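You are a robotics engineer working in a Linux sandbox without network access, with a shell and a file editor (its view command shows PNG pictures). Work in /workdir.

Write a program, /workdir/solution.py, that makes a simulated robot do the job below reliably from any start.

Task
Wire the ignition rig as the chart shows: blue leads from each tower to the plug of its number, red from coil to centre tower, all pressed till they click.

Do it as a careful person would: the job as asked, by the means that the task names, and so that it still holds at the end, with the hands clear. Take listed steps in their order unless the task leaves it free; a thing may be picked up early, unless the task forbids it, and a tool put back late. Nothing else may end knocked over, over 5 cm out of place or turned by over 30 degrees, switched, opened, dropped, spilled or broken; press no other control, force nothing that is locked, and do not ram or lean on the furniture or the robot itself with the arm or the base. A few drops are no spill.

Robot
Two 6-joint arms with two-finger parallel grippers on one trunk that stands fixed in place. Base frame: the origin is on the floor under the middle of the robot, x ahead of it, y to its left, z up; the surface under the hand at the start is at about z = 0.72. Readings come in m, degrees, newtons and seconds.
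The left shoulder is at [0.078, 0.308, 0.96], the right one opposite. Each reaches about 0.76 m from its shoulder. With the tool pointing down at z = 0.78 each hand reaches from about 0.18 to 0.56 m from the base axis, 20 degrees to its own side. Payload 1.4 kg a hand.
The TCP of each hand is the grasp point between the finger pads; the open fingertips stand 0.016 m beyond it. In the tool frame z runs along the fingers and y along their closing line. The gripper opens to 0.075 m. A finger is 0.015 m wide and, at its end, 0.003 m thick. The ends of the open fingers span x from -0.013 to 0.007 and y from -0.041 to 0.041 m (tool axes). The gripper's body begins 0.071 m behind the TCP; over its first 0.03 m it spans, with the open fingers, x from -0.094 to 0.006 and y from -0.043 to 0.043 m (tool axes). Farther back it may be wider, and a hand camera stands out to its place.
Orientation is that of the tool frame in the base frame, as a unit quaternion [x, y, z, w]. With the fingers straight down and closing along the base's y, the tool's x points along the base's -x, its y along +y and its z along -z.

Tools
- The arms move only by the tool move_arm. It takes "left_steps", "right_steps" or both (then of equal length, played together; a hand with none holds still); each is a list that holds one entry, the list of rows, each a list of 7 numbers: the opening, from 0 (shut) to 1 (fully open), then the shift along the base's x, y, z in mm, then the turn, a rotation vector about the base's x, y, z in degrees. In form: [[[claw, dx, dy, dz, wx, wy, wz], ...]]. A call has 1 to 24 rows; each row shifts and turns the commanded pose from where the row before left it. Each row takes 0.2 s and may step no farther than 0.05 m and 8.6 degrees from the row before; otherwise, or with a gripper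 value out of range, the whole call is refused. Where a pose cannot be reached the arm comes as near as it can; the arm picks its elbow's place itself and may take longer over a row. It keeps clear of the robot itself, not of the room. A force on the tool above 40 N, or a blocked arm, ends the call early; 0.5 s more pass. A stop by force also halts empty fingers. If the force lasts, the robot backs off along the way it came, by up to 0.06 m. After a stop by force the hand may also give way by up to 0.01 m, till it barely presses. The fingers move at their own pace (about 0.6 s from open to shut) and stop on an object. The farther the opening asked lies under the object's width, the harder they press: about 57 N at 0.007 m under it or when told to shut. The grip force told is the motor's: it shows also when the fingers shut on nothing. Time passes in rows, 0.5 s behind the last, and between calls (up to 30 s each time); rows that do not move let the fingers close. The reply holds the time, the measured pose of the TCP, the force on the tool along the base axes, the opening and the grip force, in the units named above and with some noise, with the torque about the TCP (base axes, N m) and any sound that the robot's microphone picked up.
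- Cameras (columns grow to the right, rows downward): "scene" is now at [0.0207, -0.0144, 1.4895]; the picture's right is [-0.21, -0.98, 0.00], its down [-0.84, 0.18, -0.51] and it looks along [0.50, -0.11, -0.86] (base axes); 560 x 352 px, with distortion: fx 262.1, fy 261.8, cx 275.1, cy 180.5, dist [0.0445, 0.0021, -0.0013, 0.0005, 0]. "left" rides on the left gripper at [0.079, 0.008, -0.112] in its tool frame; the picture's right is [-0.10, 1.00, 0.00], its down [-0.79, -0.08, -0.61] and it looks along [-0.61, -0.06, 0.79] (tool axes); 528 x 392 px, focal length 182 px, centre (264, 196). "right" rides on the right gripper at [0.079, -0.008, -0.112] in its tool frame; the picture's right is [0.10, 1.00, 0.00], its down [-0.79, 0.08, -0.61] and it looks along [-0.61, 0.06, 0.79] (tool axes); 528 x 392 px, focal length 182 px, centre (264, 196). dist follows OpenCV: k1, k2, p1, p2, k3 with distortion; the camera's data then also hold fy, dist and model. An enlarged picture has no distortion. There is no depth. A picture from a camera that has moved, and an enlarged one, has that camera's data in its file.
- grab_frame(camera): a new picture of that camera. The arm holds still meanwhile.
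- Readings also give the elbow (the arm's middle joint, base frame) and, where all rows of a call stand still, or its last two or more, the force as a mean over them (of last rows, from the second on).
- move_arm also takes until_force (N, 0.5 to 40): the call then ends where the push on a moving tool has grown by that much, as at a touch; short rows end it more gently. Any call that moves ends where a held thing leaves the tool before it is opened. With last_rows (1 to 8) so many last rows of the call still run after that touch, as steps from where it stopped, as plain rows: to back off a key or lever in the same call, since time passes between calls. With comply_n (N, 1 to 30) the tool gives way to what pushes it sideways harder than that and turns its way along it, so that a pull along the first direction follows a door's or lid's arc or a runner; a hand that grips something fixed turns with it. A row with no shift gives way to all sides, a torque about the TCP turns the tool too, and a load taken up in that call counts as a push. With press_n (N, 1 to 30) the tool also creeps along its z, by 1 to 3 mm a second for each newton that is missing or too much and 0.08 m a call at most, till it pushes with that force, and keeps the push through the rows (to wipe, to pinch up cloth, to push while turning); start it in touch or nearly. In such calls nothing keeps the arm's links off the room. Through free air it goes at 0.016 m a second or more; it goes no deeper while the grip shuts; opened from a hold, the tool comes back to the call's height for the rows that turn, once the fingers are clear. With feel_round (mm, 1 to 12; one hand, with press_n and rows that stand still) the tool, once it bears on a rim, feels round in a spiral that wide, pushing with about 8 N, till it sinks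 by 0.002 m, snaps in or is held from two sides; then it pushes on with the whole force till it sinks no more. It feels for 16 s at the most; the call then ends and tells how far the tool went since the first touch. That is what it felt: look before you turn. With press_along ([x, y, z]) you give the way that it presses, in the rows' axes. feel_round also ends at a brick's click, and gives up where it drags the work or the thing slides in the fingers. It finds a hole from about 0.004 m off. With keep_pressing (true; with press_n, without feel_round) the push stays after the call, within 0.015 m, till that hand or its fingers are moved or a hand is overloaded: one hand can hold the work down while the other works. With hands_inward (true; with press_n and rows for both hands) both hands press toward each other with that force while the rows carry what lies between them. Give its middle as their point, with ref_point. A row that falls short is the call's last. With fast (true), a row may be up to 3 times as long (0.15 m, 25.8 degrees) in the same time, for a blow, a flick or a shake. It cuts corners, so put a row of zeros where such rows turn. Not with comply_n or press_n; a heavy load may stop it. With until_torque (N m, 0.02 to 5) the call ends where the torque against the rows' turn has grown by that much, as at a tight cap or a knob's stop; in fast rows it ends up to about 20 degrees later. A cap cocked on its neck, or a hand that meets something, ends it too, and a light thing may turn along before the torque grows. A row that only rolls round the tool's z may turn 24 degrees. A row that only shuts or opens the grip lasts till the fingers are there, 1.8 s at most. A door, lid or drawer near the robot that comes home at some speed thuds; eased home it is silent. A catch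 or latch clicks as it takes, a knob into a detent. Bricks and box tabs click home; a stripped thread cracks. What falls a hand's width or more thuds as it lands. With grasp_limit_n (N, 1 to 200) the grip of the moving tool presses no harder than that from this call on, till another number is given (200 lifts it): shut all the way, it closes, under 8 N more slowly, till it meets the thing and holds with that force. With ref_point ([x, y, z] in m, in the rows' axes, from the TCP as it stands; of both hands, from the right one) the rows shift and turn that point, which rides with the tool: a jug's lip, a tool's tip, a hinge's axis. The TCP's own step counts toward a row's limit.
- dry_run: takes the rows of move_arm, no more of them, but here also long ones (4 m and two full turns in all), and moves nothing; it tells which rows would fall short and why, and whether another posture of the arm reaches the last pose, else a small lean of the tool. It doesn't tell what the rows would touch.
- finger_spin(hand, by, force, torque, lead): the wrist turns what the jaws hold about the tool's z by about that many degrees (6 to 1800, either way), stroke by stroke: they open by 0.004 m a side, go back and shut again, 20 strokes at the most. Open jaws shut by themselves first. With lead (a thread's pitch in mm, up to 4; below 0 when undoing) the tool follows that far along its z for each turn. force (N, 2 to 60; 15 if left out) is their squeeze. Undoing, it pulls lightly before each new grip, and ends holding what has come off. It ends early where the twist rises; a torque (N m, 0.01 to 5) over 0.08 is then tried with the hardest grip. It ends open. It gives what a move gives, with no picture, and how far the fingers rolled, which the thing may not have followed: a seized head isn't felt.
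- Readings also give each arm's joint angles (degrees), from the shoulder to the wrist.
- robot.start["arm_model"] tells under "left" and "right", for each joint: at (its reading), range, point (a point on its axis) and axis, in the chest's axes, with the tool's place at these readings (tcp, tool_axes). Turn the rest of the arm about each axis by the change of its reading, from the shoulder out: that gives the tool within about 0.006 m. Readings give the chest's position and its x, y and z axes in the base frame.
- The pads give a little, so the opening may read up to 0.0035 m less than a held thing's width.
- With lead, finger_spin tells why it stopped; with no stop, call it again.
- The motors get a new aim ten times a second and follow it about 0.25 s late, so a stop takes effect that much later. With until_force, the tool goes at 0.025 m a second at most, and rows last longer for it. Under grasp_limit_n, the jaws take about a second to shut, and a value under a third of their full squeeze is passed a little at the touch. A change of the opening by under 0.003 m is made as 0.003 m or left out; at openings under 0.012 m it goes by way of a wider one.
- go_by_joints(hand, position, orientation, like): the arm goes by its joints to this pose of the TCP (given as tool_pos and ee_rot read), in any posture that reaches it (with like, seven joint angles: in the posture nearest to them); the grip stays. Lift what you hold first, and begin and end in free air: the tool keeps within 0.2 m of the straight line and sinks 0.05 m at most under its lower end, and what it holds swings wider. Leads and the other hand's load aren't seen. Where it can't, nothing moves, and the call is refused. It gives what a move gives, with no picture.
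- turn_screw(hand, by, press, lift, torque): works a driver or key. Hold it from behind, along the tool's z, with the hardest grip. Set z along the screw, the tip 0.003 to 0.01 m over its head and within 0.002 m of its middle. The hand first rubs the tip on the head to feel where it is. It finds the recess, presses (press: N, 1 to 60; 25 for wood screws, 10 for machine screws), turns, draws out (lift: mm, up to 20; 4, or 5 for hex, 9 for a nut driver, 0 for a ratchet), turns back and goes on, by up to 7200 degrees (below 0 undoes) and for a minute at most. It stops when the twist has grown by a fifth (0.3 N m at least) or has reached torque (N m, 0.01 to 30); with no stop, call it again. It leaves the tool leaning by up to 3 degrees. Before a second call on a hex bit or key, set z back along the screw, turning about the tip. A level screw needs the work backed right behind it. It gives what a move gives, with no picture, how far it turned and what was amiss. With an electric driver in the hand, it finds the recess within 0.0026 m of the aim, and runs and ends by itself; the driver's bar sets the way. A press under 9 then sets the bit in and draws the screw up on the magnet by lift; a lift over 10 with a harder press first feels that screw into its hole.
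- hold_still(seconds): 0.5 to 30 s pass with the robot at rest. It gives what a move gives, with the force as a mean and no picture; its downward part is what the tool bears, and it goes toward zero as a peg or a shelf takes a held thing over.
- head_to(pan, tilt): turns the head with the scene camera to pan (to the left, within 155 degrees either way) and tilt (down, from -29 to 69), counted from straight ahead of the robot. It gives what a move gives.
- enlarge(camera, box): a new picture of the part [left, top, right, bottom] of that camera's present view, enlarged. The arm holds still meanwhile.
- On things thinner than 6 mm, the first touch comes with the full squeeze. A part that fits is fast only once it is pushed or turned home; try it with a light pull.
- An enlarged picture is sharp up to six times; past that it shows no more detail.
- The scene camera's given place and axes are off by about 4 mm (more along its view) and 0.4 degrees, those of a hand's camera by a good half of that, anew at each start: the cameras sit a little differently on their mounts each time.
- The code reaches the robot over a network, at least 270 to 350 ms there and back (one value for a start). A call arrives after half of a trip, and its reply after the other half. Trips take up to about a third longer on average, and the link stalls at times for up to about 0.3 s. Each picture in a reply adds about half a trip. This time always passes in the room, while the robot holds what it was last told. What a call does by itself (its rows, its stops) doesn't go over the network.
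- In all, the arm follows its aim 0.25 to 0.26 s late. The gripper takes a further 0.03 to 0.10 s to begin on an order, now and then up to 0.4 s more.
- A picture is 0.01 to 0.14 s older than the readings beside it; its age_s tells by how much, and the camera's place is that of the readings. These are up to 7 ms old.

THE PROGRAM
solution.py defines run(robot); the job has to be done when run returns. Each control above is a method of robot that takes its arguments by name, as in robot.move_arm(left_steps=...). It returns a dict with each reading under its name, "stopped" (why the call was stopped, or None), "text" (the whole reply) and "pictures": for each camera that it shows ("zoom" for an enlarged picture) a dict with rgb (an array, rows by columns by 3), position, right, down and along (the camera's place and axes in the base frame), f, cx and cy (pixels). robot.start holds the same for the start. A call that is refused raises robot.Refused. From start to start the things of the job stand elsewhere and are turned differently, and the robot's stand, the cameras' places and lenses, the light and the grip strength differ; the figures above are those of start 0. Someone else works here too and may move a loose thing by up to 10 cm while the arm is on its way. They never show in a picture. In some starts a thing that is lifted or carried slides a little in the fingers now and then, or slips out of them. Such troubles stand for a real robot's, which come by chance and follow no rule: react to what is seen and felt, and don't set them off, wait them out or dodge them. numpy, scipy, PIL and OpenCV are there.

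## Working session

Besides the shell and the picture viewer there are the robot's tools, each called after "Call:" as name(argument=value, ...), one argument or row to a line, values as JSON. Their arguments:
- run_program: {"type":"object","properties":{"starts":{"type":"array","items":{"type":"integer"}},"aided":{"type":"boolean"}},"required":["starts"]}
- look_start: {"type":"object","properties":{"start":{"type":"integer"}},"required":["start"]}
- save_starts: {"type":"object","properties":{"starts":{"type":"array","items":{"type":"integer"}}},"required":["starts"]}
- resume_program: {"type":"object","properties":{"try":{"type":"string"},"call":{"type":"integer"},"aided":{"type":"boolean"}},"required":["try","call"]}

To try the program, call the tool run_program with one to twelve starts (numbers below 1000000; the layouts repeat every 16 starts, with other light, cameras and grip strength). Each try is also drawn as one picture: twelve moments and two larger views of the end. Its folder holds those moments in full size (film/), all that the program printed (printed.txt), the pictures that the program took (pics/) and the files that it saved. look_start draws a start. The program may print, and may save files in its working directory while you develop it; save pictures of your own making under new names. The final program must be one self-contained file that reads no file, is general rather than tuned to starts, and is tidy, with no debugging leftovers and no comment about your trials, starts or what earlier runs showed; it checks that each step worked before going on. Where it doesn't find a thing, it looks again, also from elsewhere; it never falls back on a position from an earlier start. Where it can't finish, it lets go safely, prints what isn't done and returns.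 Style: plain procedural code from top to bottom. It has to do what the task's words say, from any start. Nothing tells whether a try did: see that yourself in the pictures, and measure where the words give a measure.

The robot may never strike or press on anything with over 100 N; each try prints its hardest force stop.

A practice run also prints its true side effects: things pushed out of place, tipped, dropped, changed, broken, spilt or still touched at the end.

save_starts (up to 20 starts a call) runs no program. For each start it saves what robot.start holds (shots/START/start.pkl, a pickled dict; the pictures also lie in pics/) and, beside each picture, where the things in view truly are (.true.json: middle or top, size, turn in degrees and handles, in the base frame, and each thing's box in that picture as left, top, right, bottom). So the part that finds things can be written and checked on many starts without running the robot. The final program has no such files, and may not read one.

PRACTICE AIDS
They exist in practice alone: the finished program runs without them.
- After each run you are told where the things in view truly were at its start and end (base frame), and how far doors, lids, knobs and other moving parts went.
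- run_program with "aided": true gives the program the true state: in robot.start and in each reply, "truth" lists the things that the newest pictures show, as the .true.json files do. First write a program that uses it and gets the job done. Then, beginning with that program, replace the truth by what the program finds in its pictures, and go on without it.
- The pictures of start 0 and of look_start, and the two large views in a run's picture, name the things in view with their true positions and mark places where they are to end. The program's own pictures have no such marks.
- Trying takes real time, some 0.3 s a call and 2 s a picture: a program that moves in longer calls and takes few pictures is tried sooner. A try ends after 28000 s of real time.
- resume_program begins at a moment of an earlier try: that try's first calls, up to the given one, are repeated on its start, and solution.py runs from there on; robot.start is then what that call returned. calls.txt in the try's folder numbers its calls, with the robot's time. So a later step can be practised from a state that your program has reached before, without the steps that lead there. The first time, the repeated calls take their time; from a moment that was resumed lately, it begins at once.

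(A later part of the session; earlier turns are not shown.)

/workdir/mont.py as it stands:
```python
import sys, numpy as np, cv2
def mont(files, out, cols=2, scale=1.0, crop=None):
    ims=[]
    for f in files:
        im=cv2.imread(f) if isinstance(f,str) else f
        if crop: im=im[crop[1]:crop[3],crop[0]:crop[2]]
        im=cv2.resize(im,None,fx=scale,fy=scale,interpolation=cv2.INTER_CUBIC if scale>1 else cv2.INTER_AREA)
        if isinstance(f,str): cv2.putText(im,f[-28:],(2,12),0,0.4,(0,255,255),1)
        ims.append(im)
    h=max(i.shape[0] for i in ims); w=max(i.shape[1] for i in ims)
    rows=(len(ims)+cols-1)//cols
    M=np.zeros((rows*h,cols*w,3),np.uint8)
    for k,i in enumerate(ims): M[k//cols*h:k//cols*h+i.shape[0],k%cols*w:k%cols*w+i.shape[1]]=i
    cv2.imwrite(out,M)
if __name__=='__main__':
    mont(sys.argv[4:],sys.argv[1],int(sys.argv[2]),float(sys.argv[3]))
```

```bash
cd /workdir; python3 - <<'E'
import pickle,numpy as np
from scipy.spatial.transform import Rotation as Rot
np.set_printoptions(precision=4,suppress=True)
for s in (0,3):
  d=pickle.load(open(f'shots/{s}/start.pkl','rb'))
  for side in ('left','right'):
    m=d['arm_model'][side]
    P=np.array(m['point']);A=np.array(m['axis']);at=np.array(m['at'])
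    tcp=np.array(m['tcp']);T=np.array(m['tool_axes']).T
    ref=np.array([0,0,0,90,0,90,0.])
    for j in range(7):
        if j==2: continue
        R=Rot.from_rotvec(A[j]/np.linalg.norm(A[j])*np.radians(ref[j]-at[j])).as_matrix()
        for k in range(j+1,7):
            P[k]=P[j]+R@(P[k]-P[j]);A[k]=R@A[k]
        tcp=P[j]+R@(tcp-P[j]);T=R@T
    print(side);print(np.c_[P,A]);print(tcp);print(T)
    p=d['pictures'][side]; Rt=Rot.from_quat(d[side+'_ee_rot']).as_matrix()
    print('cam',Rt.T@(p['position']-np.array(d[side+'_tool_pos'])),Rt.T@p['right'],Rt.T@p['down'],Rt.T@p['along'],p['f'],p['cx'],p['cy'],p.get('dist'))
for s in range(16):
  d=pickle.load(open(f'shots/{s}/start.pkl','rb'))
  print(s,[ (c,d['pictures'][c]['f'],d['pictures'][c]['cx'],d['pictures'][c]['cy'],d['pictures'][c].get('dist')) for c in ('scene','left','right')])
E
```

```text
left
[[ 0.06    0.3    -0.0409  0.      0.     -1.    ]
 [ 0.08    0.3     0.     -0.0001  1.      0.    ]
 [ 0.08    0.3     0.      0.      0.      0.    ]
 [ 0.08    0.3     0.264  -0.0001  1.      0.    ]
 [ 0.325   0.3     0.324  -0.0001  1.      0.    ]
 [ 0.399   0.3001  0.3634  0.0001  0.      1.    ]
 [ 0.4343  0.3001  0.324  -1.     -0.0001  0.0001]]
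[0.5653 0.3    0.28  ]
[[-0.     -0.0001  1.    ]
 [-0.0001  1.      0.0001]
 [-1.     -0.0001 -0.0001]]
cam [ 0.0793  0.0084 -0.1114] [-0.0963  0.9954 -0.0012] [-0.7877 -0.077  -0.6112] [-0.6084 -0.0578  0.7914] 181.7 264.0 196.0 None
right
[[ 0.06   -0.3    -0.0409  0.      0.      1.    ]
 [ 0.08   -0.3     0.      0.0001  1.      0.    ]
 [ 0.08   -0.3     0.      0.      0.      0.    ]
 [ 0.08   -0.3     0.264   0.0001  1.      0.    ]
 [ 0.325  -0.3     0.324   0.0001  1.     -0.    ]
 [ 0.399  -0.3     0.3635  0.     -0.     -1.    ]
 [ 0.4343 -0.3     0.324   1.     -0.      0.    ]]
[ 0.5653 -0.3     0.28  ]
[[ 0. -0.  1.]
 [ 0.  1. -0.]
 [-1.  0.  0.]]
cam [ 0.0782 -0.0078 -0.1118] [ 0.0991  0.9951 -0.0037] [-0.7878  0.0762 -0.6111] [-0.6079  0.0633  0.7915] 181.7 264.0 196.0 None
left
[[ 0.06    0.3    -0.0409  0.      0.     -1.    ]
 [ 0.08    0.2999  0.      0.      1.      0.    ]
 [ 0.08    0.2999  0.      0.      0.      0.    ]
 [ 0.08    0.3     0.264   0.      1.     -0.    ]
 [ 0.325   0.3     0.3239  0.      1.     -0.    ]
 [ 0.399   0.3     0.3634  0.0001 -0.      1.    ]
 [ 0.4343  0.3     0.324  -1.0001 -0.      0.0001]]
[0.5653 0.3001 0.28  ]
[[-0.0001 -0.0001  1.0001]
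 [-0.      1.      0.    ]
 [-1.     -0.0001 -0.0001]]
cam [ 0.0799  0.0076 -0.1116] [-0.0978  0.9952 -0.0007] [-0.7861 -0.0777 -0.6133] [-0.6103 -0.0594  0.7899] 181.7 264.0 196.0 None
right
[[ 0.06   -0.3    -0.0409  0.      0.      1.    ]
 [ 0.08   -0.2999 -0.      0.0001  1.      0.    ]
 [ 0.08   -0.2999 -0.      0.      0.      0.    ]
 [ 0.08   -0.3     0.264   0.0001  1.      0.    ]
 [ 0.325  -0.3     0.3241  0.0001  1.      0.    ]
 [ 0.399  -0.3     0.3635 -0.0001  0.     -1.    ]
 [ 0.4343 -0.3     0.324   1.0001 -0.0001 -0.    ]]
[ 0.5654 -0.3001  0.28  ]
[[-0.      0.0001  1.0001]
 [-0.      1.     -0.0001]
 [-1.     -0.0001 -0.    ]]
cam [ 0.0797 -0.0071 -0.1116] [ 0.0979  0.9952 -0.0005] [-0.7861  0.0769 -0.6133] [-0.6104  0.0605  0.7899] 181.7 264.0 196.0 None
0 [('scene', 262.1, 275.1, 180.5, array([ 0.0445,  0.0021, -0.0013,  0.0005,  0.    ])), ('left', 181.7, 264.0, 196.0, None), ('right', 181.7, 264.0, 196.0, None)]
1 [('scene', 224.2, 275.1, 180.5, array([ 0.0445,  0.0021, -0.0013,  0.0005,  0.    ])), ('left', 181.7, 264.0, 196.0, None), ('right', 181.7, 264.0, 196.0, None)]
2 [('scene', 276.3, 275.1, 180.5, array([ 0.0445,  0.0021, -0.0013,  0.0005,  0.    ])), ('left', 181.7, 264.0, 196.0, None), ('right', 181.7, 264.0, 196.0, None)]
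3 [('scene', 244.6, 275.1, 180.5, array([ 0.0445,  0.0021, -0.0013,  0.0005,  0.    ])), ('left', 181.7, 264.0, 196.0, None), ('right', 181.7, 264.0, 196.0, None)]
4 [('scene', 261.2, 275.1, 180.5, array([ 0.0445,  0.0021, -0.0013,  0.0005,  0.    ])), ('left', 181.7, 264.0, 196.0, None), ('right', 181.7, 264.0, 196.0, None)]
5 [('scene', 260.0, 275.1, 180.5, array([ 0.0445,  0.0021, -0.0013,  0.0005,  0.    ])), ('left', 181.7, 264.0, 196.0, None), ('right', 181.7, 264.0, 196.0, None)]
6 [('scene', 239.9, 275.1, 180.5, array([ 0.0445,  0.0021, -0.0013,  0.0005,  0.    ])), ('left', 181.7, 264.0, 196.0, None), ('right', 181.7, 264.0, 196.0, None)]
7 [('scene', 209.8, 275.1, 180.5, array([ 0.0445,  0.0021, -0.0013,  0.0005,  0.    ])), ('left', 181.7, 264.0, 196.0, None), ('right', 181.7, 264.0, 196.0, None)]
8 [('scene', 234.1, 275.1, 180.5, array([ 0.0445,  0.0021, -0.0013,  0.0005,  0.    ])), ('left', 181.7, 264.0, 196.0, None), ('right', 181.7, 264.0, 196.0, None)]
9 [('scene', 217.0, 275.1, 180.5, array([ 0.0445,  0.0021, -0.0013,  0.0005,  0.    ])), ('left', 181.7, 264.0, 196.0, None), ('right', 181.7, 264.0, 196.0, None)]
10 [('scene', 264.2, 275.1, 180.5, array([ 0.0445,  0.0021, -0.0013,  0.0005,  0.    ])), ('left', 181.7, 264.0, 196.0, None), ('right', 181.7, 264.0, 196.0, None)]
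11 [('scene', 265.6, 275.1, 180.5, array([ 0.0445,  0.0021, -0.0013,  0.0005,  0.    ])), ('left', 181.7, 264.0, 196.0, None), ('right', 181.7, 264.0, 196.0, None)]
12 [('scene', 221.0, 275.1, 180.5, array([ 0.0445,  0.0021, -0.0013,  0.0005,  0.    ])), ('left', 181.7, 264.0, 196.0, None), ('right', 181.7, 264.0, 196.0, None)]
13 [('scene', 266.8, 275.1, 180.5, array([ 0.0445,  0.0021, -0.0013,  0.0005,  0.    ])), ('left', 181.7, 264.0, 196.0, None), ('right', 181.7, 264.0, 196.0, None)]
14 [('scene', 223.6, 275.1, 180.5, array([ 0.0445,  0.0021, -0.0013,  0.0005,  0.    ])), ('left', 181.7, 264.0, 196.0, None), ('right', 181.7, 264.0, 196.0, None)]
15 [('scene', 291.7, 275.1, 180.5, array([ 0.0445,  0.0021, -0.0013,  0.0005,  0.    ])), ('left', 181.7, 264.0, 196.0, None), ('right', 181.7, 264.0, 196.0, None)]
```

```bash
cd /workdir; mkdir -p src; cat > src/base.py <<'E'
import numpy as np, cv2, pickle, time
from scipy.spatial.transform import Rotation as Rot
np.set_printoptions(precision=4,suppress=True,linewidth=200)
SIDE={'left':1.0,'right':-1.0}
LO=np.radians([-148,-88,2,-88,2,-118]); HI=np.radians([173,118,175,88,178,118])
def unit(v): v=np.asarray(v,float); return v/np.linalg.norm(v,axis=-1,keepdims=True)
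def rx(a): c,s=np.cos(a),np.sin(a); return np.array([[1,0,0],[0,c,-s],[0,s,c]])
def ry(a): c,s=np.cos(a),np.sin(a); return np.array([[c,0,s],[0,1,0],[-s,0,c]])
def rz(a): c,s=np.cos(a),np.sin(a); return np.array([[c,-s,0],[s,c,0],[0,0,1]])
def pose(R,p): T=np.eye(4); T[:3,:3]=R; T[:3,3]=p; return T
def fk(hand,q):
    s=SIDE[hand]; R1=rz(-s*q[0]); p=np.array([0.06,0.3*s,0.96])+R1@[0.02,0,0]
    R2=R1@ry(q[1]); e=p+R2@[0,0,0.264]
    R3=R2@ry(q[2]-np.pi/2); w4=e+R3@[0.245,0,0.06]
    R4=R3@ry(q[3]); w=w4+R4@[0.074,0,0]
    R=R4@rz(s*(q[4]-np.pi/2))@rx(-s*q[5])@ry(np.pi/2)
    return pose(R,w+R@[0.044,0,0.1663])
def ik(hand,T):
    s=SIDE[hand]; R=T[:3,:3]; w=T[:3,3]-R@[0.044,0,0.1663]-[0.06,0.3*s,0.96]
    az=np.arctan2(w[1],w[0]); M=rz(-az)@R@ry(-np.pi/2)
    yaw=np.arcsin(np.clip(M[1,0],-1,1)); pitch=np.arctan2(-M[2,0],M[0,0]); roll=np.arctan2(-M[1,2],M[1,1])
    r=np.hypot(w[0],w[1])-0.02-0.074*np.cos(pitch); h=w[2]+0.074*np.sin(pitch)
    L1,L2=0.264,np.hypot(0.245,0.06); d2=r*r+h*h; c=(d2-L1*L1-L2*L2)/(2*L1*L2)
    if abs(c)>1: return None
    b=np.arccos(c); q2=np.arctan2(r,h)-np.arctan2(L2*np.sin(b),L1+L2*np.cos(b)); q3=b+np.arctan2(0.06,0.245)
    return np.array([-s*az,q2,q3,pitch-(q2+q3-np.pi/2),np.pi/2+s*yaw,-s*roll])
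def ok(q,m=0.03): return q is not None and (q>LO+m).all() and (q<HI-m).all()
def tool(zdir,xdir,p):
    z=unit(zdir); x=unit(np.asarray(xdir,float)-np.dot(xdir,z)*z); return pose(np.c_[x,np.cross(z,x),z],p)
class Bot:
    def __init__(s,robot):
        s.r=robot; s.last=robot.start; s.claw={h:min(1.0,robot.start[h+'_opening']/0.075) for h in SIDE}; s.log=[]; s.n=0
    def call(s,name,**k):
        r=getattr(s.r,name)(**k); s.n+=1
        if 'time_s' in r: s.last=r
        s.log.append((s.n,name,k,{a:b for a,b in r.items() if a!='pictures'},{a:b for a,b in s.last.items() if a not in('pictures','text')}))
        return r
    def save(s): pickle.dump(s.log,open('log.pkl','wb'))
    def T(s,h): return pose(Rot.from_quat(s.last[h+'_ee_rot']).as_matrix(),s.last[h+'_tool_pos'])
    def q(s,h): return np.radians(np.array(s.last[h+'_joint angles'])[[0,1,3,4,5,6]])
    def rows(s,h,Ts,claw=None):
        c=s.claw[h] if claw is None else claw
        return [[float(c)]+[float(v) for v in np.r_[(b[:3,3]-a[:3,3])*1000,np.degrees(Rot.from_matrix(b[:3,:3]@a[:3,:3].T).as_rotvec())]] for a,b in zip(Ts,Ts[1:])]
    def play(s,rows,**k):
        n=max(len(v) for v in rows.values())
        rows={h:v+[[v[-1][0]]+[0.0]*6]*(n-len(v)) for h,v in rows.items()}
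        for i in range(0,n,24):
            r=s.call('move_arm',**{h+'_steps':[v[i:i+24]] for h,v in rows.items()},**k)
            if r['stopped']: print('STOP',r['stopped']); break
        return r
    def jrows(s,h,T,speed=1.0):
        q0=s.q(h); q1=ik(h,T); assert ok(q1),(h,None if q1 is None else np.degrees(q1))
        n=1
        while True:
            rows=s.rows(h,[fk(h,q0+(q1-q0)*t) for t in np.linspace(0,1,n+1)]); a=np.array(rows)
            if np.linalg.norm(a[:,1:4],axis=1).max()<45*speed and np.linalg.norm(a[:,4:],axis=1).max()<8*speed: return rows
            n+=1
    def jgo(s,goals,speed=1.0): return s.play({h:s.jrows(h,T,speed) for h,T in goals.items()})
    def lrows(s,h,T,step=0.02,turn=6):
        A=s.T(h); d=T[:3,3]-A[:3,3]; w=np.degrees(Rot.from_matrix(T[:3,:3]@A[:3,:3].T).as_rotvec())
        n=int(max(1,np.ceil(np.linalg.norm(d)/step),np.ceil(np.linalg.norm(w)/turn)))
        return [[float(s.claw[h])]+[float(v) for v in np.r_[d*1000,w]/n]]*n
    def lgo(s,h,T,step=0.02,**k): return s.play({h:s.lrows(h,T,step)},**k)
    def shift(s,h,d,step=0.02,**k):
        T=s.T(h); T[:3,3]+=d; return s.lgo(h,T,step,**k)
    def grip(s,h,c,n=1,**k):
        s.claw[h]=c; return s.play({h:[[float(c)]+[0.0]*6]*n},**k)
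    def pic(s,cam): return s.call('grab_frame',camera=cam)['pictures'][cam]
    def zoom(s,cam,u,v,k):
        W,H=(560,352) if cam=='scene' else (528,392); w,h=W/k,H/k
        l=float(np.clip(u-w/2,0,W-w)); t=float(np.clip(v-h/2,0,H-h))
        return s.call('enlarge',camera=cam,box=[int(round(l)),int(round(t)),int(round(l+w)),int(round(t+h))])['pictures']['zoom']
def proj(c,P):
    d=np.asarray(P,float)-c['position']; z=d@c['along']
    return np.stack([c['cx']+c['f']*(d@c['right'])/z,c['cy']+c['f']*(d@c['down'])/z],-1)
def rays(c,uv):
    uv=np.asarray(uv,float)
    return unit(np.asarray(c['along'])+(uv[...,:1]-c['cx'])/c['f']*np.asarray(c['right'])+(uv[...,1:]-c['cy'])/c['f']*np.asarray(c['down']))
def onz(c,uv,z):
    d=rays(c,uv); return np.asarray(c['position'])+d*((z-c['position'][2])/d[...,2:])
E
cat > mk.sh <<'E'
#!/bin/bash
cd /workdir; cat "$@" > solution.py
E
chmod +x mk.sh
python3 - <<'E'
import sys; sys.path.insert(0,'src')
from base import *
for s in (0,3):
  d=pickle.load(open(f'shots/{s}/start.pkl','rb'))
  for h in SIDE:
    q=np.radians(np.array(d[h+'_joint angles'])[[0,1,3,4,5,6]]); T=fk(h,q)
    print(T[:3,3]-d[h+'_tool_pos'],Rot.from_matrix(T[:3,:3]).as_quat(),d[h+'_ee_rot'],np.degrees(ik(h,T)-q))
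for i in range(5):
    q=np.random.uniform([-1,-.5,.6,-1.3,.3,-2],[1,1.2,2.2,1.3,2.8,2])
    for h in SIDE: print(np.abs(ik(h,fk(h,q))-q).max(),end=' ')
print(np.degrees(ik('left',tool([0.5,-0.8,0],[0,0,-1],[0.33,0.1,1.05]))))
E
cat > src/e1.py <<'E'
def run(robot):
    b=Bot(robot)
    sc=robot.start['pictures']['scene']
    b.jgo({'right':tool([0,0,-1],[-1,0,0],[0.33,-0.1,0.98]),'left':tool([0.45,-0.8,-0.0],[0,0,-1],[0.33,0.05,1.08])})
    print(b.last['text'])
    for yaw in (0,90,-60):
        b.jgo({'right':tool([0,0,-1],rz(np.radians(yaw))@[-1,0,0],[0.36,-0.12,0.98])})
        for c in (1,0.2,0):
            b.grip('right',c,2)
            print(b.last['right_opening'])
            p=b.pic('left')
            u,v=proj(p,b.T('right')[:3,3]+[0,0,0.05]); b.zoom('left',u,v,1.8)
            if yaw==0: b.zoom('right',264,210,2.5)
    b.pic('scene')
    b.save()
E
./mk.sh src/base.py src/e1.py
```

```text
[0.0003 0.0002 0.0004] [-0.0044  1.      0.0019 -0.0046] [-0.004, 1.0, 0.002, -0.005] [ 0.  0.  0. -0.  0.  0.]
[ 0.     -0.0001 -0.0003] [-0.0044  1.      0.0043  0.0008] [-0.004, 1.0, 0.004, 0.002] [ 0. -0.  0. -0.  0. -0.]
[ 0.     -0.0004  0.0003] [ 0.0044  1.     -0.0013  0.0054] [0.004, 1.0, -0.002, 0.005] [-0. -0.  0. -0.  0. -0.]
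[-0.0001  0.      0.0001] [-0.0035  1.      0.0052  0.0021] [-0.004, 1.0, 0.004, 0.002] [ 0. -0.  0. -0.  0.  0.]
1.1102230246251565e-15 1.1102230246251565e-15 2.4424906541753444e-15 2.4424906541753444e-15 4.440892098500626e-16 4.440892098500626e-16 1.4432899320127035e-15 1.4432899320127035e-15 4.440892098500626e-16 4.440892098500626e-16 [ 17.968  -31.5302 156.4442 -34.914   49.9733  -0.    ]
```

Call:
run_program(
  starts=[8],
)

```text
start 8: the program ran to its end; ended at 37 s after 35 calls; force stops 0; side effects: none; picture: runs/004_start8/film.png
truly, at the start (base frame, m): blue ignition lead middle [0.477, 0.15, 0.736]; black boot middle [0.399, 0.115, 0.728], turned 168.0 degrees; black boot middle [0.557, 0.152, 0.728], turned 57.0 degrees; blue ignition lead middle [0.573, 0.189, 0.736]; black boot middle [0.413, 0.162, 0.728], turned 11.0 degrees; black boot middle [0.686, 0.164, 0.728], turned -145.0 degrees; blue ignition lead middle [0.535, 0.196, 0.738]; black boot middle [0.396, 0.157, 0.736], turned 4.0 degrees; black boot middle [0.663, 0.24, 0.73], turned 116.0 degrees; blue ignition lead middle [0.541, -0.295, 0.75]; black boot middle [0.454, -0.351, 0.728], turned -16.0 degrees; black boot middle [0.556, -0.273, 0.727], turned 12.0 degrees; blue ignition lead middle [0.554, -0.308, 0.736]; black boot middle [0.439, -0.302, 0.731], turned 114.0 degrees; black boot middle [0.695, -0.321, 0.735], turned 38.0 degrees; blue ignition lead middle [0.495, -0.38, 0.723]
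truly, at the end (base frame, m): blue ignition lead middle [0.477, 0.15, 0.736]; black boot middle [0.399, 0.115, 0.728], turned 168.0 degrees; black boot middle [0.557, 0.152, 0.728], turned 57.0 degrees; blue ignition lead middle [0.573, 0.189, 0.736]; black boot middle [0.413, 0.162, 0.728], turned 11.0 degrees; black boot middle [0.686, 0.164, 0.728], turned -145.0 degrees; blue ignition lead middle [0.535, 0.196, 0.738]; black boot middle [0.396, 0.157, 0.736], turned 4.0 degrees; blue ignition lead middle [0.541, -0.295, 0.75]; black boot middle [0.454, -0.351, 0.728], turned -16.0 degrees; black boot middle [0.556, -0.273, 0.727], turned 12.0 degrees; blue ignition lead middle [0.554, -0.308, 0.736]; black boot middle [0.439, -0.302, 0.731], turned 114.0 degrees; black boot middle [0.695, -0.321, 0.735], turned 38.0 degrees; blue ignition lead middle [0.495, -0.38, 0.723]; black boot middle [0.395, -0.392, 0.728], turned 133.0 degrees
time_s: 3.7
left_tool_pos: [0.3336, 0.0517, 1.0731]
left_ee_rot: [0.357, 0.624, -0.348, 0.601]
left_force: [4.4, -1.3, 2.5]
left_torque: [0.11, 0.02, 0.06]
left_opening: 0.0751
left_grasp_force: 0.1
left_joint angles: [29.1, -26.6, 0.0, 146.6, -27.8, 59.3, -0.9]
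left_elbow: [-0.0261, 0.3481, 1.1961]
right_tool_pos: [0.3296, -0.0987, 0.9826]
right_ee_rot: [-0.004, 1.0, 0.003, 0.0]
right_force: [-6.5, -4.3, -2.2]
right_torque: [0.08, -0.01, 0.07]
right_opening: 0.0751
right_grasp_force: 0.1
right_joint angles: [32.6, 22.4, 0.0, 77.1, 80.3, 89.7, 32.1]
right_elbow: [0.1621, -0.235, 1.204]
left joints allow a turn about the tool's z of: [110.0, -110.0]
right joints allow a turn about the tool's z of: [80.0, -160.0]
chest position: [-0.0001, -0.0001, 0.9598]
chest axes: [[1.0, 0.0, 0.0], [0.0, 1.0, 0.0], [0.0, 0.0, 1.0]]
head pan, tilt: [-3.0, 68.8]
0.0751
0.0148
0.0
0.0751
0.0146
0.0
0.0749
0.0149
0.0
```

```bash
cd /workdir; R=$(ls -d runs/* | tail -1); echo $R; ls $R/pics | grep png | tr '\n' ' '; python3 mont.py v/a.png 3 1.05 $(ls $R/pics/*zoom.png | head -12)
```

```text
runs/004_start8
000_left.png 000_right.png 000_scene.png 005_left.png 006_zoom.png 007_zoom.png 009_left.png 010_zoom.png 011_zoom.png 014_left.png 015_zoom.png 016_zoom.png 020_left.png 021_zoom.png 023_left.png 024_zoom.png 026_left.png 028_zoom.png 032_left.png 033_zoom.png 035_left.png 037_zoom.png 039_left.png 040_zoom.png 041_scene.png 
```

View /workdir/v/a.png

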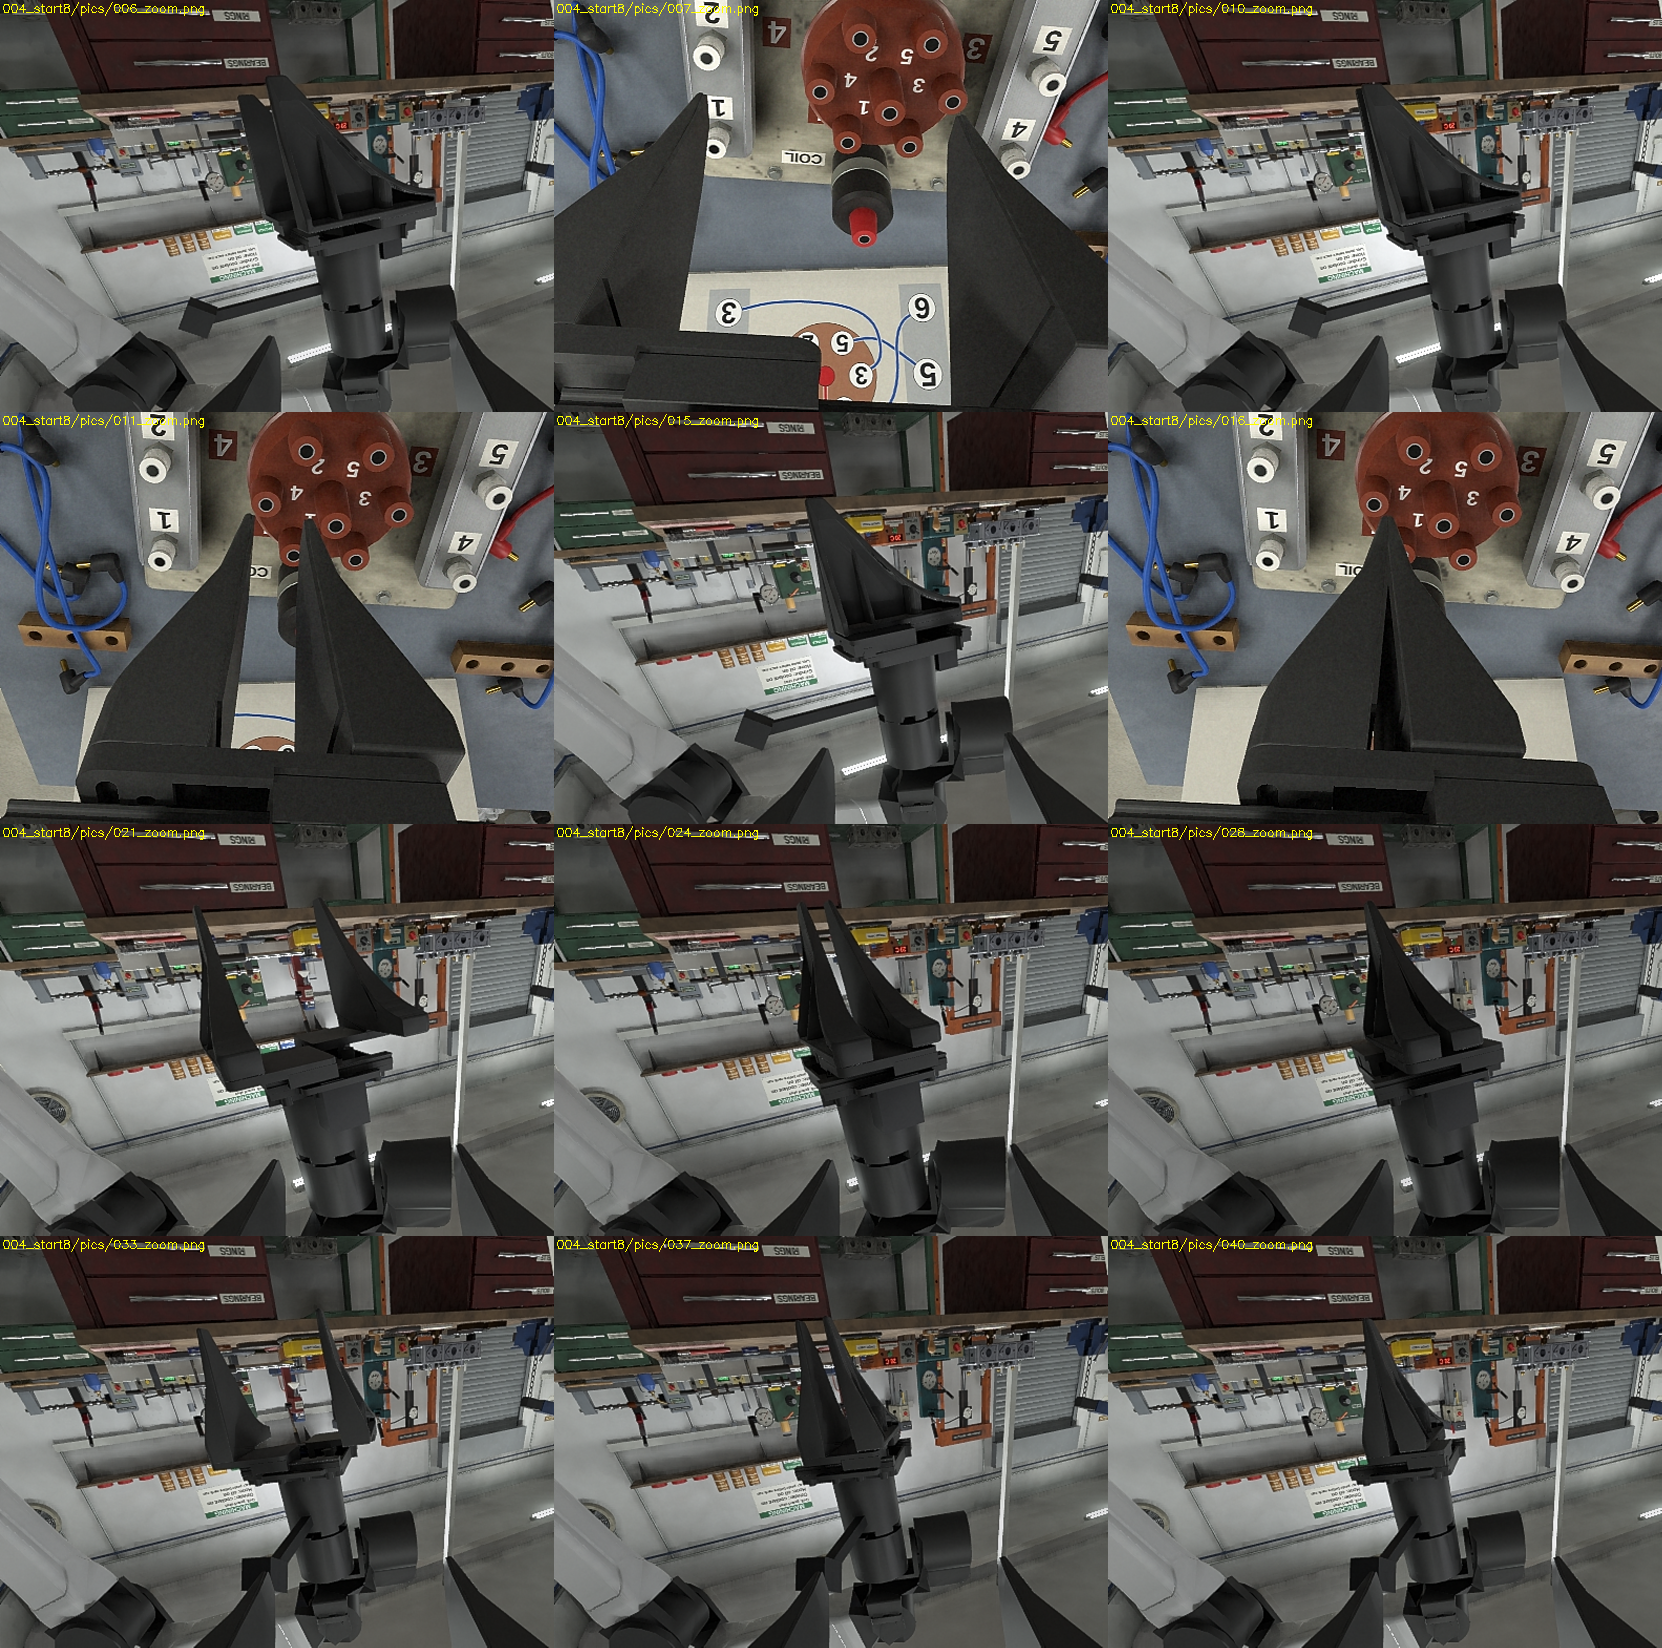

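```bash
cd /workdir; cat > src/e2.py <<'E'
def look_pose(h,target,dist,elev,rng,az=None):
    best=None
    for i in range(4000):
        q=rng.uniform([-1,-0.5,0.6,-1.4,0.6,-1.9],[1.6,1.3,2.4,1.45,2.5,1.9]); T=fk(h,q)
        cam=T[:3,:3]@[0.079,0,-0.112]+T[:3,3]; d=target-cam; n=np.linalg.norm(d); dl=T[:3,:3].T@d/n
        if T[2,3]<0.93 or T[2,3]>1.1 or cam[2]<0.95 or T[0,3]<0.2 or T[0,3]>0.52 or n>0.42 or d[2]/n>-0.5: continue
        if abs(dl[1])<0.3 and -0.3<dl[0]<0.25 and dl[2]>0: return T
def run(robot):
    b=Bot(robot)
    park={h:tool([0,0,-1],rz(0.9*s)@[-1,0,0],[0.2,0.5*s,1.0]) for h,s in SIDE.items()}
    b.jgo(park)
    p=b.pic('scene')
    im=p['rgb'].astype(float); m=(im[...,0]>1.7*im[...,1])&(im[...,0]>1.9*im[...,2])&(im[...,0]>50)
    v,u=np.mgrid[:352,:560]; P=onz(p,np.stack([u,v],-1),0.8)
    m&=(P[...,0]<0.6)&(np.abs(P[...,1])<0.35)
    k=cv2.GaussianBlur(m.astype(np.float32),(0,0),6); v,u=np.unravel_index(k.argmax(),k.shape); C=P[v,u]; print('cap',C)
    for kk in (2.2,4.0,6.0): b.zoom('scene',u,v,kk)
    for dx in (-0.1,0.1):
        for dy in (0.2,-0.2):
            uu,vv=proj(p,[C[0]+dx+0.03,C[1]+dy,0.73]); b.zoom('scene',uu,vv,3.5)
    rng=np.random.default_rng(int(C[0]*1e4))
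    for h in SIDE:
        for i in range(5):
            T=look_pose(h,C,0,0,rng)
            if T is None: continue
            b.jgo({h:T}); b.grip(h,1,2)
            c=dict(position=T[:3,:3]@[0.079,0.008*SIDE[h],-0.112]+T[:3,3],right=T[:3,:3]@[-0.1*SIDE[h],1,0],down=T[:3,:3]@[-0.79,-0.08*SIDE[h],-0.61],along=T[:3,:3]@[-0.61,-0.06*SIDE[h],0.79],f=181.7,cx=264,cy=196)
            u,v=proj(c,C); b.zoom(h,u,v,np.linalg.norm(C-c['position'])*7.5)
        b.jgo({h:park[h]})
    b.save()
E
./mk.sh src/base.py src/e2.py
```

```text
(no output)
```

Call:
run_program(
  starts=[0,4,6,13],
)

```text
start 0: the program ran to its end; ended at 68 s after 42 calls; force stops 0; side effects: none; picture: runs/005_start0/film.png
truly, at the start (base frame, m): blue ignition lead middle [0.459, 0.083, 0.751]; black boot middle [0.393, 0.079, 0.731], turned -73.0 degrees; black boot middle [0.549, 0.088, 0.727], turned -96.0 degrees; blue ignition lead middle [0.484, 0.154, 0.73]; black boot middle [0.384, 0.166, 0.728], turned 104.0 degrees; black boot middle [0.573, 0.143, 0.728], turned 17.0 degrees; blue ignition lead middle [0.533, 0.12, 0.747]; black boot middle [0.404, 0.13, 0.738], turned -51.0 degrees; black boot middle [0.674, 0.146, 0.73], turned 87.0 degrees; blue ignition lead middle [0.564, -0.359, 0.736]; black boot middle [0.403, -0.362, 0.728], turned -56.0 degrees; black boot middle [0.687, -0.31, 0.728], turned 87.0 degrees; blue ignition lead middle [0.527, -0.369, 0.736]; black boot middle [0.468, -0.448, 0.729], turned -61.0 degrees; black boot middle [0.587, -0.297, 0.729], turned 138.0 degrees; blue ignition lead middle [0.534, -0.38, 0.732]
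truly, at the end (base frame, m): blue ignition lead middle [0.459, 0.083, 0.751]; black boot middle [0.393, 0.079, 0.731], turned -73.0 degrees; black boot middle [0.549, 0.088, 0.727], turned -96.0 degrees; blue ignition lead middle [0.484, 0.154, 0.73]; black boot middle [0.384, 0.166, 0.728], turned 104.0 degrees; black boot middle [0.573, 0.143, 0.728], turned 17.0 degrees; blue ignition lead middle [0.533, 0.12, 0.747]; black boot middle [0.404, 0.13, 0.738], turned -51.0 degrees; black boot middle [0.674, 0.146, 0.73], turned 87.0 degrees; blue ignition lead middle [0.564, -0.359, 0.736]; black boot middle [0.403, -0.362, 0.728], turned -56.0 degrees; black boot middle [0.687, -0.31, 0.728], turned 87.0 degrees; blue ignition lead middle [0.527, -0.369, 0.736]; black boot middle [0.468, -0.448, 0.729], turned -61.0 degrees; black boot middle [0.587, -0.297, 0.729], turned 138.0 degrees; blue ignition lead middle [0.534, -0.38, 0.732]
cap [ 0.3944 -0.1227  0.8   ]

start 4: the program ran to its end; ended at 65 s after 41 calls; force stops 0; side effects: none; picture: runs/005_start4/film.png
truly, at the start (base frame, m): blue ignition lead middle [0.286, 0.362, 0.736]; black boot middle [0.238, 0.328, 0.728], turned 99.0 degrees; black boot middle [0.324, 0.452, 0.728], turned -143.0 degrees; blue ignition lead middle [0.456, 0.395, 0.752]; black boot middle [0.347, 0.394, 0.728], turned 42.0 degrees; black boot middle [0.442, 0.382, 0.732], turned 32.0 degrees; blue ignition lead middle [0.256, 0.479, 0.727]; black boot middle [0.19, 0.334, 0.73], turned -44.0 degrees; black boot middle [0.316, 0.621, 0.735], turned -23.0 degrees; blue ignition lead middle [0.613, 0.167, 0.725]; black boot middle [0.53, 0.028, 0.729], turned 121.0 degrees; black boot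 middle [0.65, 0.277, 0.728], turned -23.0 degrees; blue ignition lead middle [0.581, 0.093, 0.726]; black boot middle [0.551, -0.015, 0.728], turned -169.0 degrees; black boot middle [0.617, 0.225, 0.729], turned -120.0 degrees; blue ignition lead middle [0.675, 0.017, 0.718]
truly, at the end (base frame, m): blue ignition lead middle [0.286, 0.362, 0.736]; black boot middle [0.238, 0.328, 0.728], turned 99.0 degrees; black boot middle [0.324, 0.452, 0.728], turned -143.0 degrees; blue ignition lead middle [0.456, 0.395, 0.752]; black boot middle [0.347, 0.394, 0.728], turned 42.0 degrees; black boot middle [0.442, 0.382, 0.732], turned 32.0 degrees; blue ignition lead middle [0.256, 0.479, 0.727]; black boot middle [0.19, 0.334, 0.73], turned -44.0 degrees; black boot middle [0.316, 0.621, 0.735], turned -23.0 degrees; blue ignition lead middle [0.613, 0.167, 0.725]; black boot middle [0.53, 0.028, 0.729], turned 121.0 degrees; black boot middle [0.65, 0.277, 0.728], turned -23.0 degrees; blue ignition lead middle [0.581, 0.093, 0.726]; black boot middle [0.551, -0.015, 0.728], turned -169.0 degrees; black boot middle [0.617, 0.225, 0.729], turned -120.0 degrees; blue ignition lead middle [0.675, 0.017, 0.718]
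cap [0.3521 0.2024 0.8   ]

start 6: the program ran to its end; ended at 67 s after 41 calls; force stops 0; side effects: none; picture: runs/005_start6/film.png
truly, at the start (base frame, m): blue ignition lead middle [0.558, 0.054, 0.73]; black boot middle [0.455, 0.026, 0.728], turned 131.0 degrees; black boot middle [0.602, 0.051, 0.728], turned 89.0 degrees; blue ignition lead middle [0.64, 0.103, 0.739]; black boot middle [0.486, 0.076, 0.732], turned -65.0 degrees; black boot middle [0.758, 0.175, 0.73], turned 123.0 degrees; blue ignition lead middle [0.585, 0.104, 0.735]; black boot middle [0.451, 0.101, 0.728], turned 90.0 degrees; black boot middle [0.728, 0.09, 0.729], turned 14.0 degrees; blue ignition lead middle [0.539, -0.439, 0.742]; black boot middle [0.484, -0.443, 0.727], turned -142.0 degrees; black boot middle [0.604, -0.384, 0.727], turned -38.0 degrees; blue ignition lead middle [0.626, -0.376, 0.739]; black boot middle [0.466, -0.393, 0.728], turned -28.0 degrees; black boot middle [0.734, -0.384, 0.728], turned 56.0 degrees; blue ignition lead middle [0.649, -0.441, 0.732]
truly, at the end (base frame, m): blue ignition lead middle [0.558, 0.054, 0.73]; black boot middle [0.455, 0.026, 0.728], turned 131.0 degrees; black boot middle [0.602, 0.051, 0.728], turned 89.0 degrees; blue ignition lead middle [0.64, 0.103, 0.739]; black boot middle [0.486, 0.076, 0.732], turned -65.0 degrees; black boot middle [0.758, 0.175, 0.73], turned 123.0 degrees; blue ignition lead middle [0.585, 0.104, 0.735]; black boot middle [0.451, 0.101, 0.728], turned 90.0 degrees; black boot middle [0.728, 0.09, 0.729], turned 14.0 degrees; blue ignition lead middle [0.539, -0.439, 0.742]; black boot middle [0.484, -0.443, 0.727], turned -142.0 degrees; black boot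 middle [0.604, -0.384, 0.727], turned -38.0 degrees; blue ignition lead middle [0.626, -0.376, 0.739]; black boot middle [0.466, -0.393, 0.728], turned -28.0 degrees; black boot middle [0.734, -0.384, 0.728], turned 56.0 degrees; blue ignition lead middle [0.649, -0.441, 0.732]
cap [ 0.4534 -0.1732  0.8   ]

start 13: the program ran to its end; ended at 65 s after 42 calls; force stops 0; side effects: none; picture: runs/005_start13/film.png
truly, at the start (base frame, m): blue ignition lead middle [0.27, 0.013, 0.739]; black boot middle [0.284, -0.043, 0.727], turned 162.0 degrees; black boot middle [0.377, 0.111, 0.738], turned 150.0 degrees; blue ignition lead middle [0.507, 0.117, 0.731]; black boot middle [0.403, 0.059, 0.728], turned -175.0 degrees; black boot middle [0.562, 0.138, 0.729], turned 51.0 degrees; blue ignition lead middle [0.578, 0.131, 0.737]; black boot middle [0.413, 0.141, 0.728], turned 125.0 degrees; black boot middle [0.69, 0.146, 0.728], turned -44.0 degrees; blue ignition lead middle [0.493, -0.317, 0.726]; black boot middle [0.433, -0.385, 0.728], turned 97.0 degrees; black boot middle [0.578, -0.37, 0.728], turned -128.0 degrees; blue ignition lead middle [0.355, -0.248, 0.763]; black boot middle [0.279, -0.129, 0.74], turned 29.0 degrees; black boot middle [0.348, -0.366, 0.736], turned -29.0 degrees; blue ignition lead middle [0.419, -0.407, 0.725]
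truly, at the end (base frame, m): blue ignition lead middle [0.27, 0.013, 0.739]; black boot middle [0.284, -0.043, 0.727], turned 162.0 degrees; black boot middle [0.377, 0.111, 0.738], turned 150.0 degrees; blue ignition lead middle [0.507, 0.117, 0.731]; black boot middle [0.403, 0.059, 0.728], turned -175.0 degrees; black boot middle [0.562, 0.138, 0.729], turned 51.0 degrees; blue ignition lead middle [0.578, 0.131, 0.737]; black boot middle [0.413, 0.141, 0.728], turned 125.0 degrees; black boot middle [0.69, 0.146, 0.728], turned -44.0 degrees; blue ignition lead middle [0.493, -0.317, 0.726]; black boot middle [0.433, -0.385, 0.728], turned 97.0 degrees; black boot middle [0.578, -0.37, 0.728], turned -128.0 degrees; blue ignition lead middle [0.355, -0.248, 0.763]; black boot middle [0.279, -0.129, 0.74], turned 29.0 degrees; black boot middle [0.348, -0.366, 0.736], turned -29.0 degrees; blue ignition lead middle [0.419, -0.407, 0.725]
cap [ 0.4032 -0.1195  0.8   ]
```

```bash
cd /workdir; ls -la --time-style=full-iso runs/*/printed.txt runs/*/solution.py | tail -12
```

```text
-rw-r--r-- 1 agent agent 6078 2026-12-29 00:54:47.021593787 +0000 runs/003_start8/printed.txt
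-rw-r--r-- 1 agent agent 1589 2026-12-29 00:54:39.009195258 +0000 runs/003_start8/solution.py
-rw-r--r-- 1 agent agent  911 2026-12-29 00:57:45.408040873 +0000 runs/004_start8/printed.txt
-rw-r--r-- 1 agent agent 5541 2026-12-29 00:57:11.211457486 +0000 runs/004_start8/solution.py
-rw-r--r-- 1 agent agent   30 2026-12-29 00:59:06.445302074 +0000 runs/005_start0/printed.txt
-rw-r--r-- 1 agent agent 6587 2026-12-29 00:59:02.676411872 +0000 runs/005_start0/solution.py
-rw-r--r-- 1 agent agent   30 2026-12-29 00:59:06.329302069 +0000 runs/005_start13/printed.txt
-rw-r--r-- 1 agent agent 6587 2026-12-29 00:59:02.887469956 +0000 runs/005_start13/solution.py
-rw-r--r-- 1 agent agent   27 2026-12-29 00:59:06.201302062 +0000 runs/005_start4/printed.txt
-rw-r--r-- 1 agent agent 6587 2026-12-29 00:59:02.717962334 +0000 runs/005_start4/solution.py
-rw-r--r-- 1 agent agent   30 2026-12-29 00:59:06.291300849 +0000 runs/005_start6/printed.txt
-rw-r--r-- 1 agent agent 6587 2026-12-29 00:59:02.998154741 +0000 runs/005_start6/solution.py
```

```bash
cd /workdir; python3 mont.py v/a.png 4 0.78 $(ls runs/005_start0/pics/*zoom.png | tail -16)
```

```text
(no output)
```

View /workdir/v/a.png

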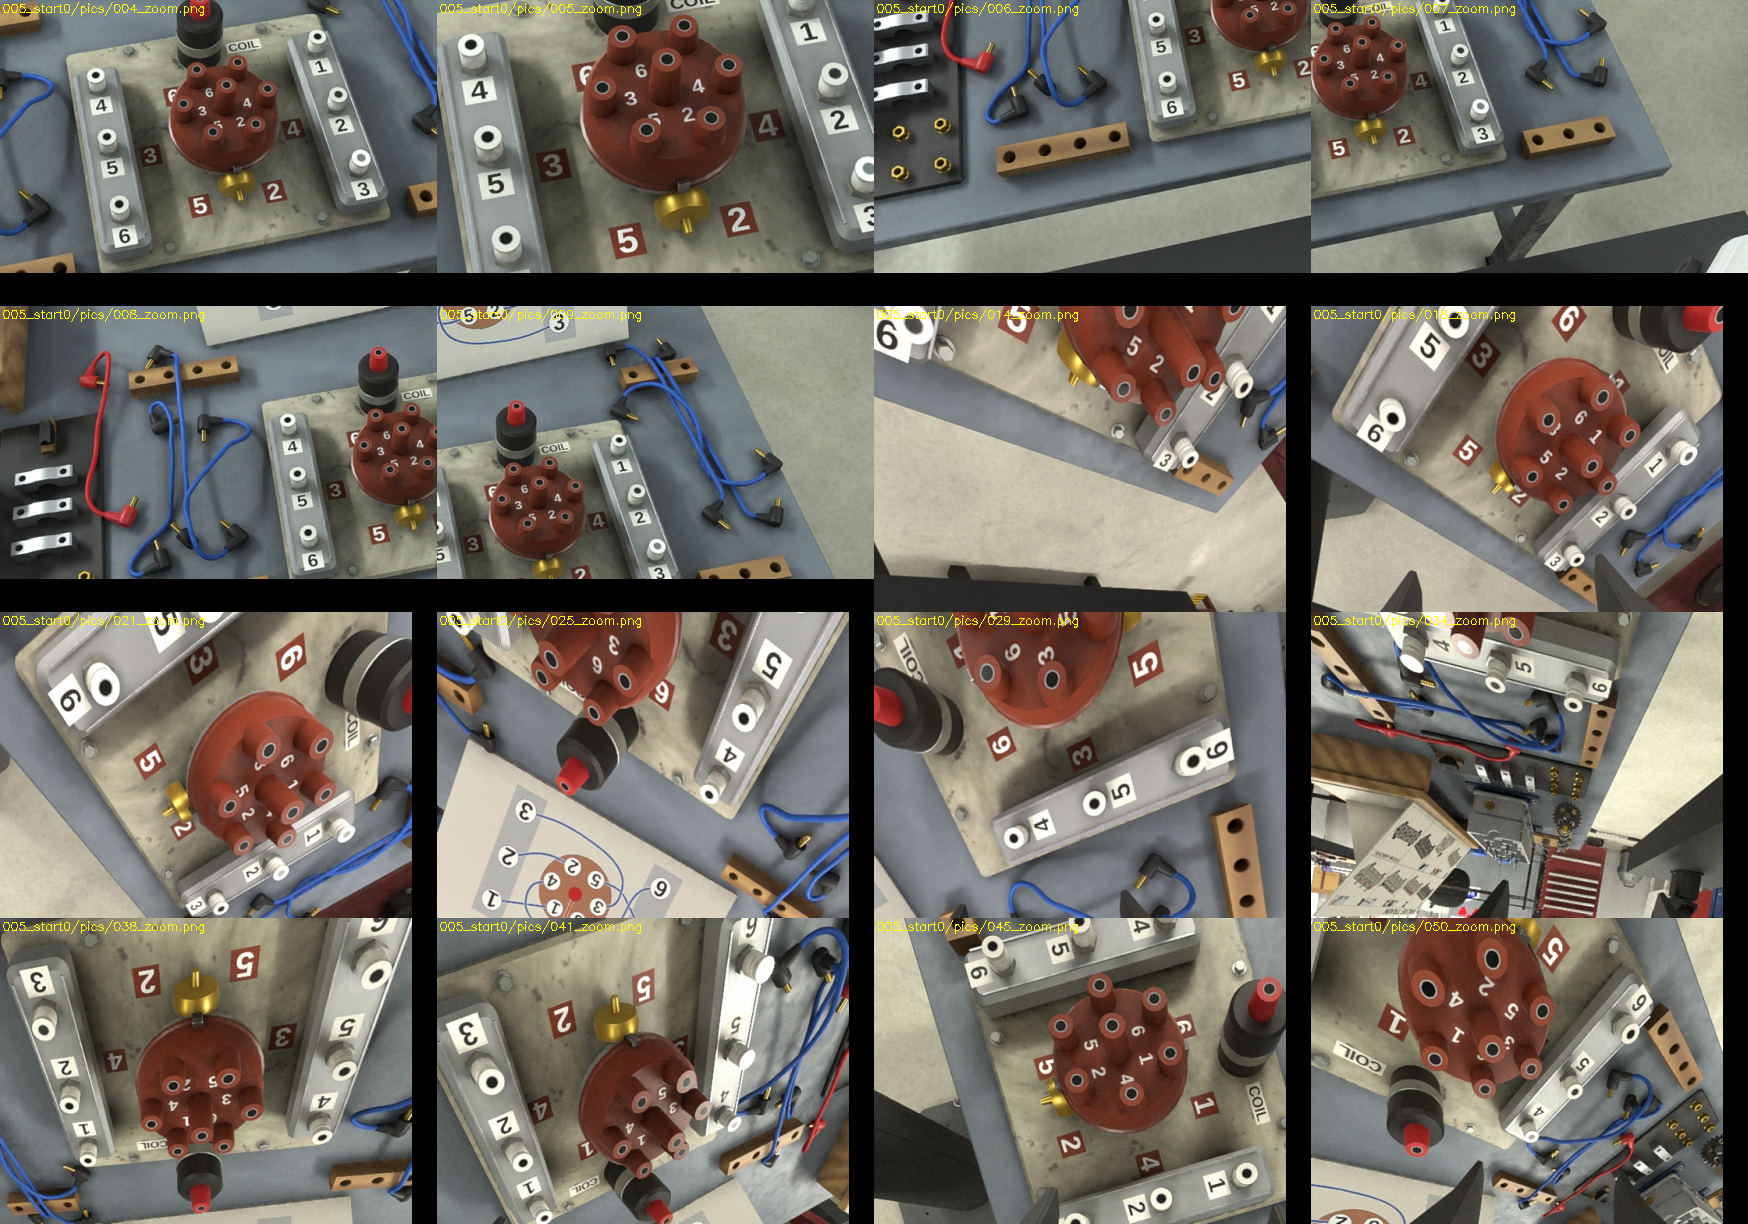

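```bash
cd /workdir; cat > dev.py <<'E'
import sys,json,glob,os; sys.path.insert(0,'/workdir/src')
from base import *
from mont import mont
def load(f):
    c={k:(np.array(v) if isinstance(v,list) else v) for k,v in json.load(open(f[:-4]+'.json')).items()}
    c['rgb']=cv2.imread(f)[...,::-1].copy(); c['file']=f; return c
def holes(rgb,rmin=2.0,rmax=40):
    g=cv2.GaussianBlur(rgb.astype(np.float32).max(2),(0,0),0.6); out=[]
    for th in (35,45,58,72,88,105,125,150):
        cs,hi=cv2.findContours((g<th).astype(np.uint8),cv2.RETR_CCOMP,cv2.CHAIN_APPROX_NONE)
        for c,h in zip(cs,hi[0] if hi is not None else []):
            if h[3]>=0 or len(c)<8 or len(c)>8*rmax: continue
            (x,y),(a,b),ang=cv2.fitEllipse(c); A=cv2.contourArea(c)
            if min(a,b)<2*rmin-1 or min(a,b)<0.4*max(a,b) or not 0.9<A/(np.pi*a*b/4)<1.1: continue
            out.append((x,y,a+1,b+1,ang,th))
    groups=[]
    for o in out:
        for gr in groups:
            if np.hypot(o[0]-gr[0][0],o[1]-gr[0][1])<0.3*gr[0][2]+1: gr.append(o); break
        else: groups.append([o])
    return np.array([gr[len(gr)//2] for gr in groups if len(gr)>=2]).reshape(-1,6)
E
python3 - <<'E'
from dev import *
ims=[]
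for f in ['runs/005_start0/pics/004_zoom.png','runs/005_start0/pics/008_zoom.png','runs/005_start0/pics/038_zoom.png','runs/005_start0/pics/045_zoom.png','runs/005_start0/pics/015_zoom.png','runs/005_start0/pics/003_zoom.png']:
    if not os.path.exists(f): continue
    c=load(f); H=holes(c['rgb']); im=c['rgb'][...,::-1].copy()
    for i,h in enumerate(H): cv2.putText(im,str(i),(int(h[0])+5,int(h[1])),0,0.45,(0,255,0),1)
    ims.append(im)
mont(ims,'v/a.png',3,1.1)
E
```

```text
(no output)
```

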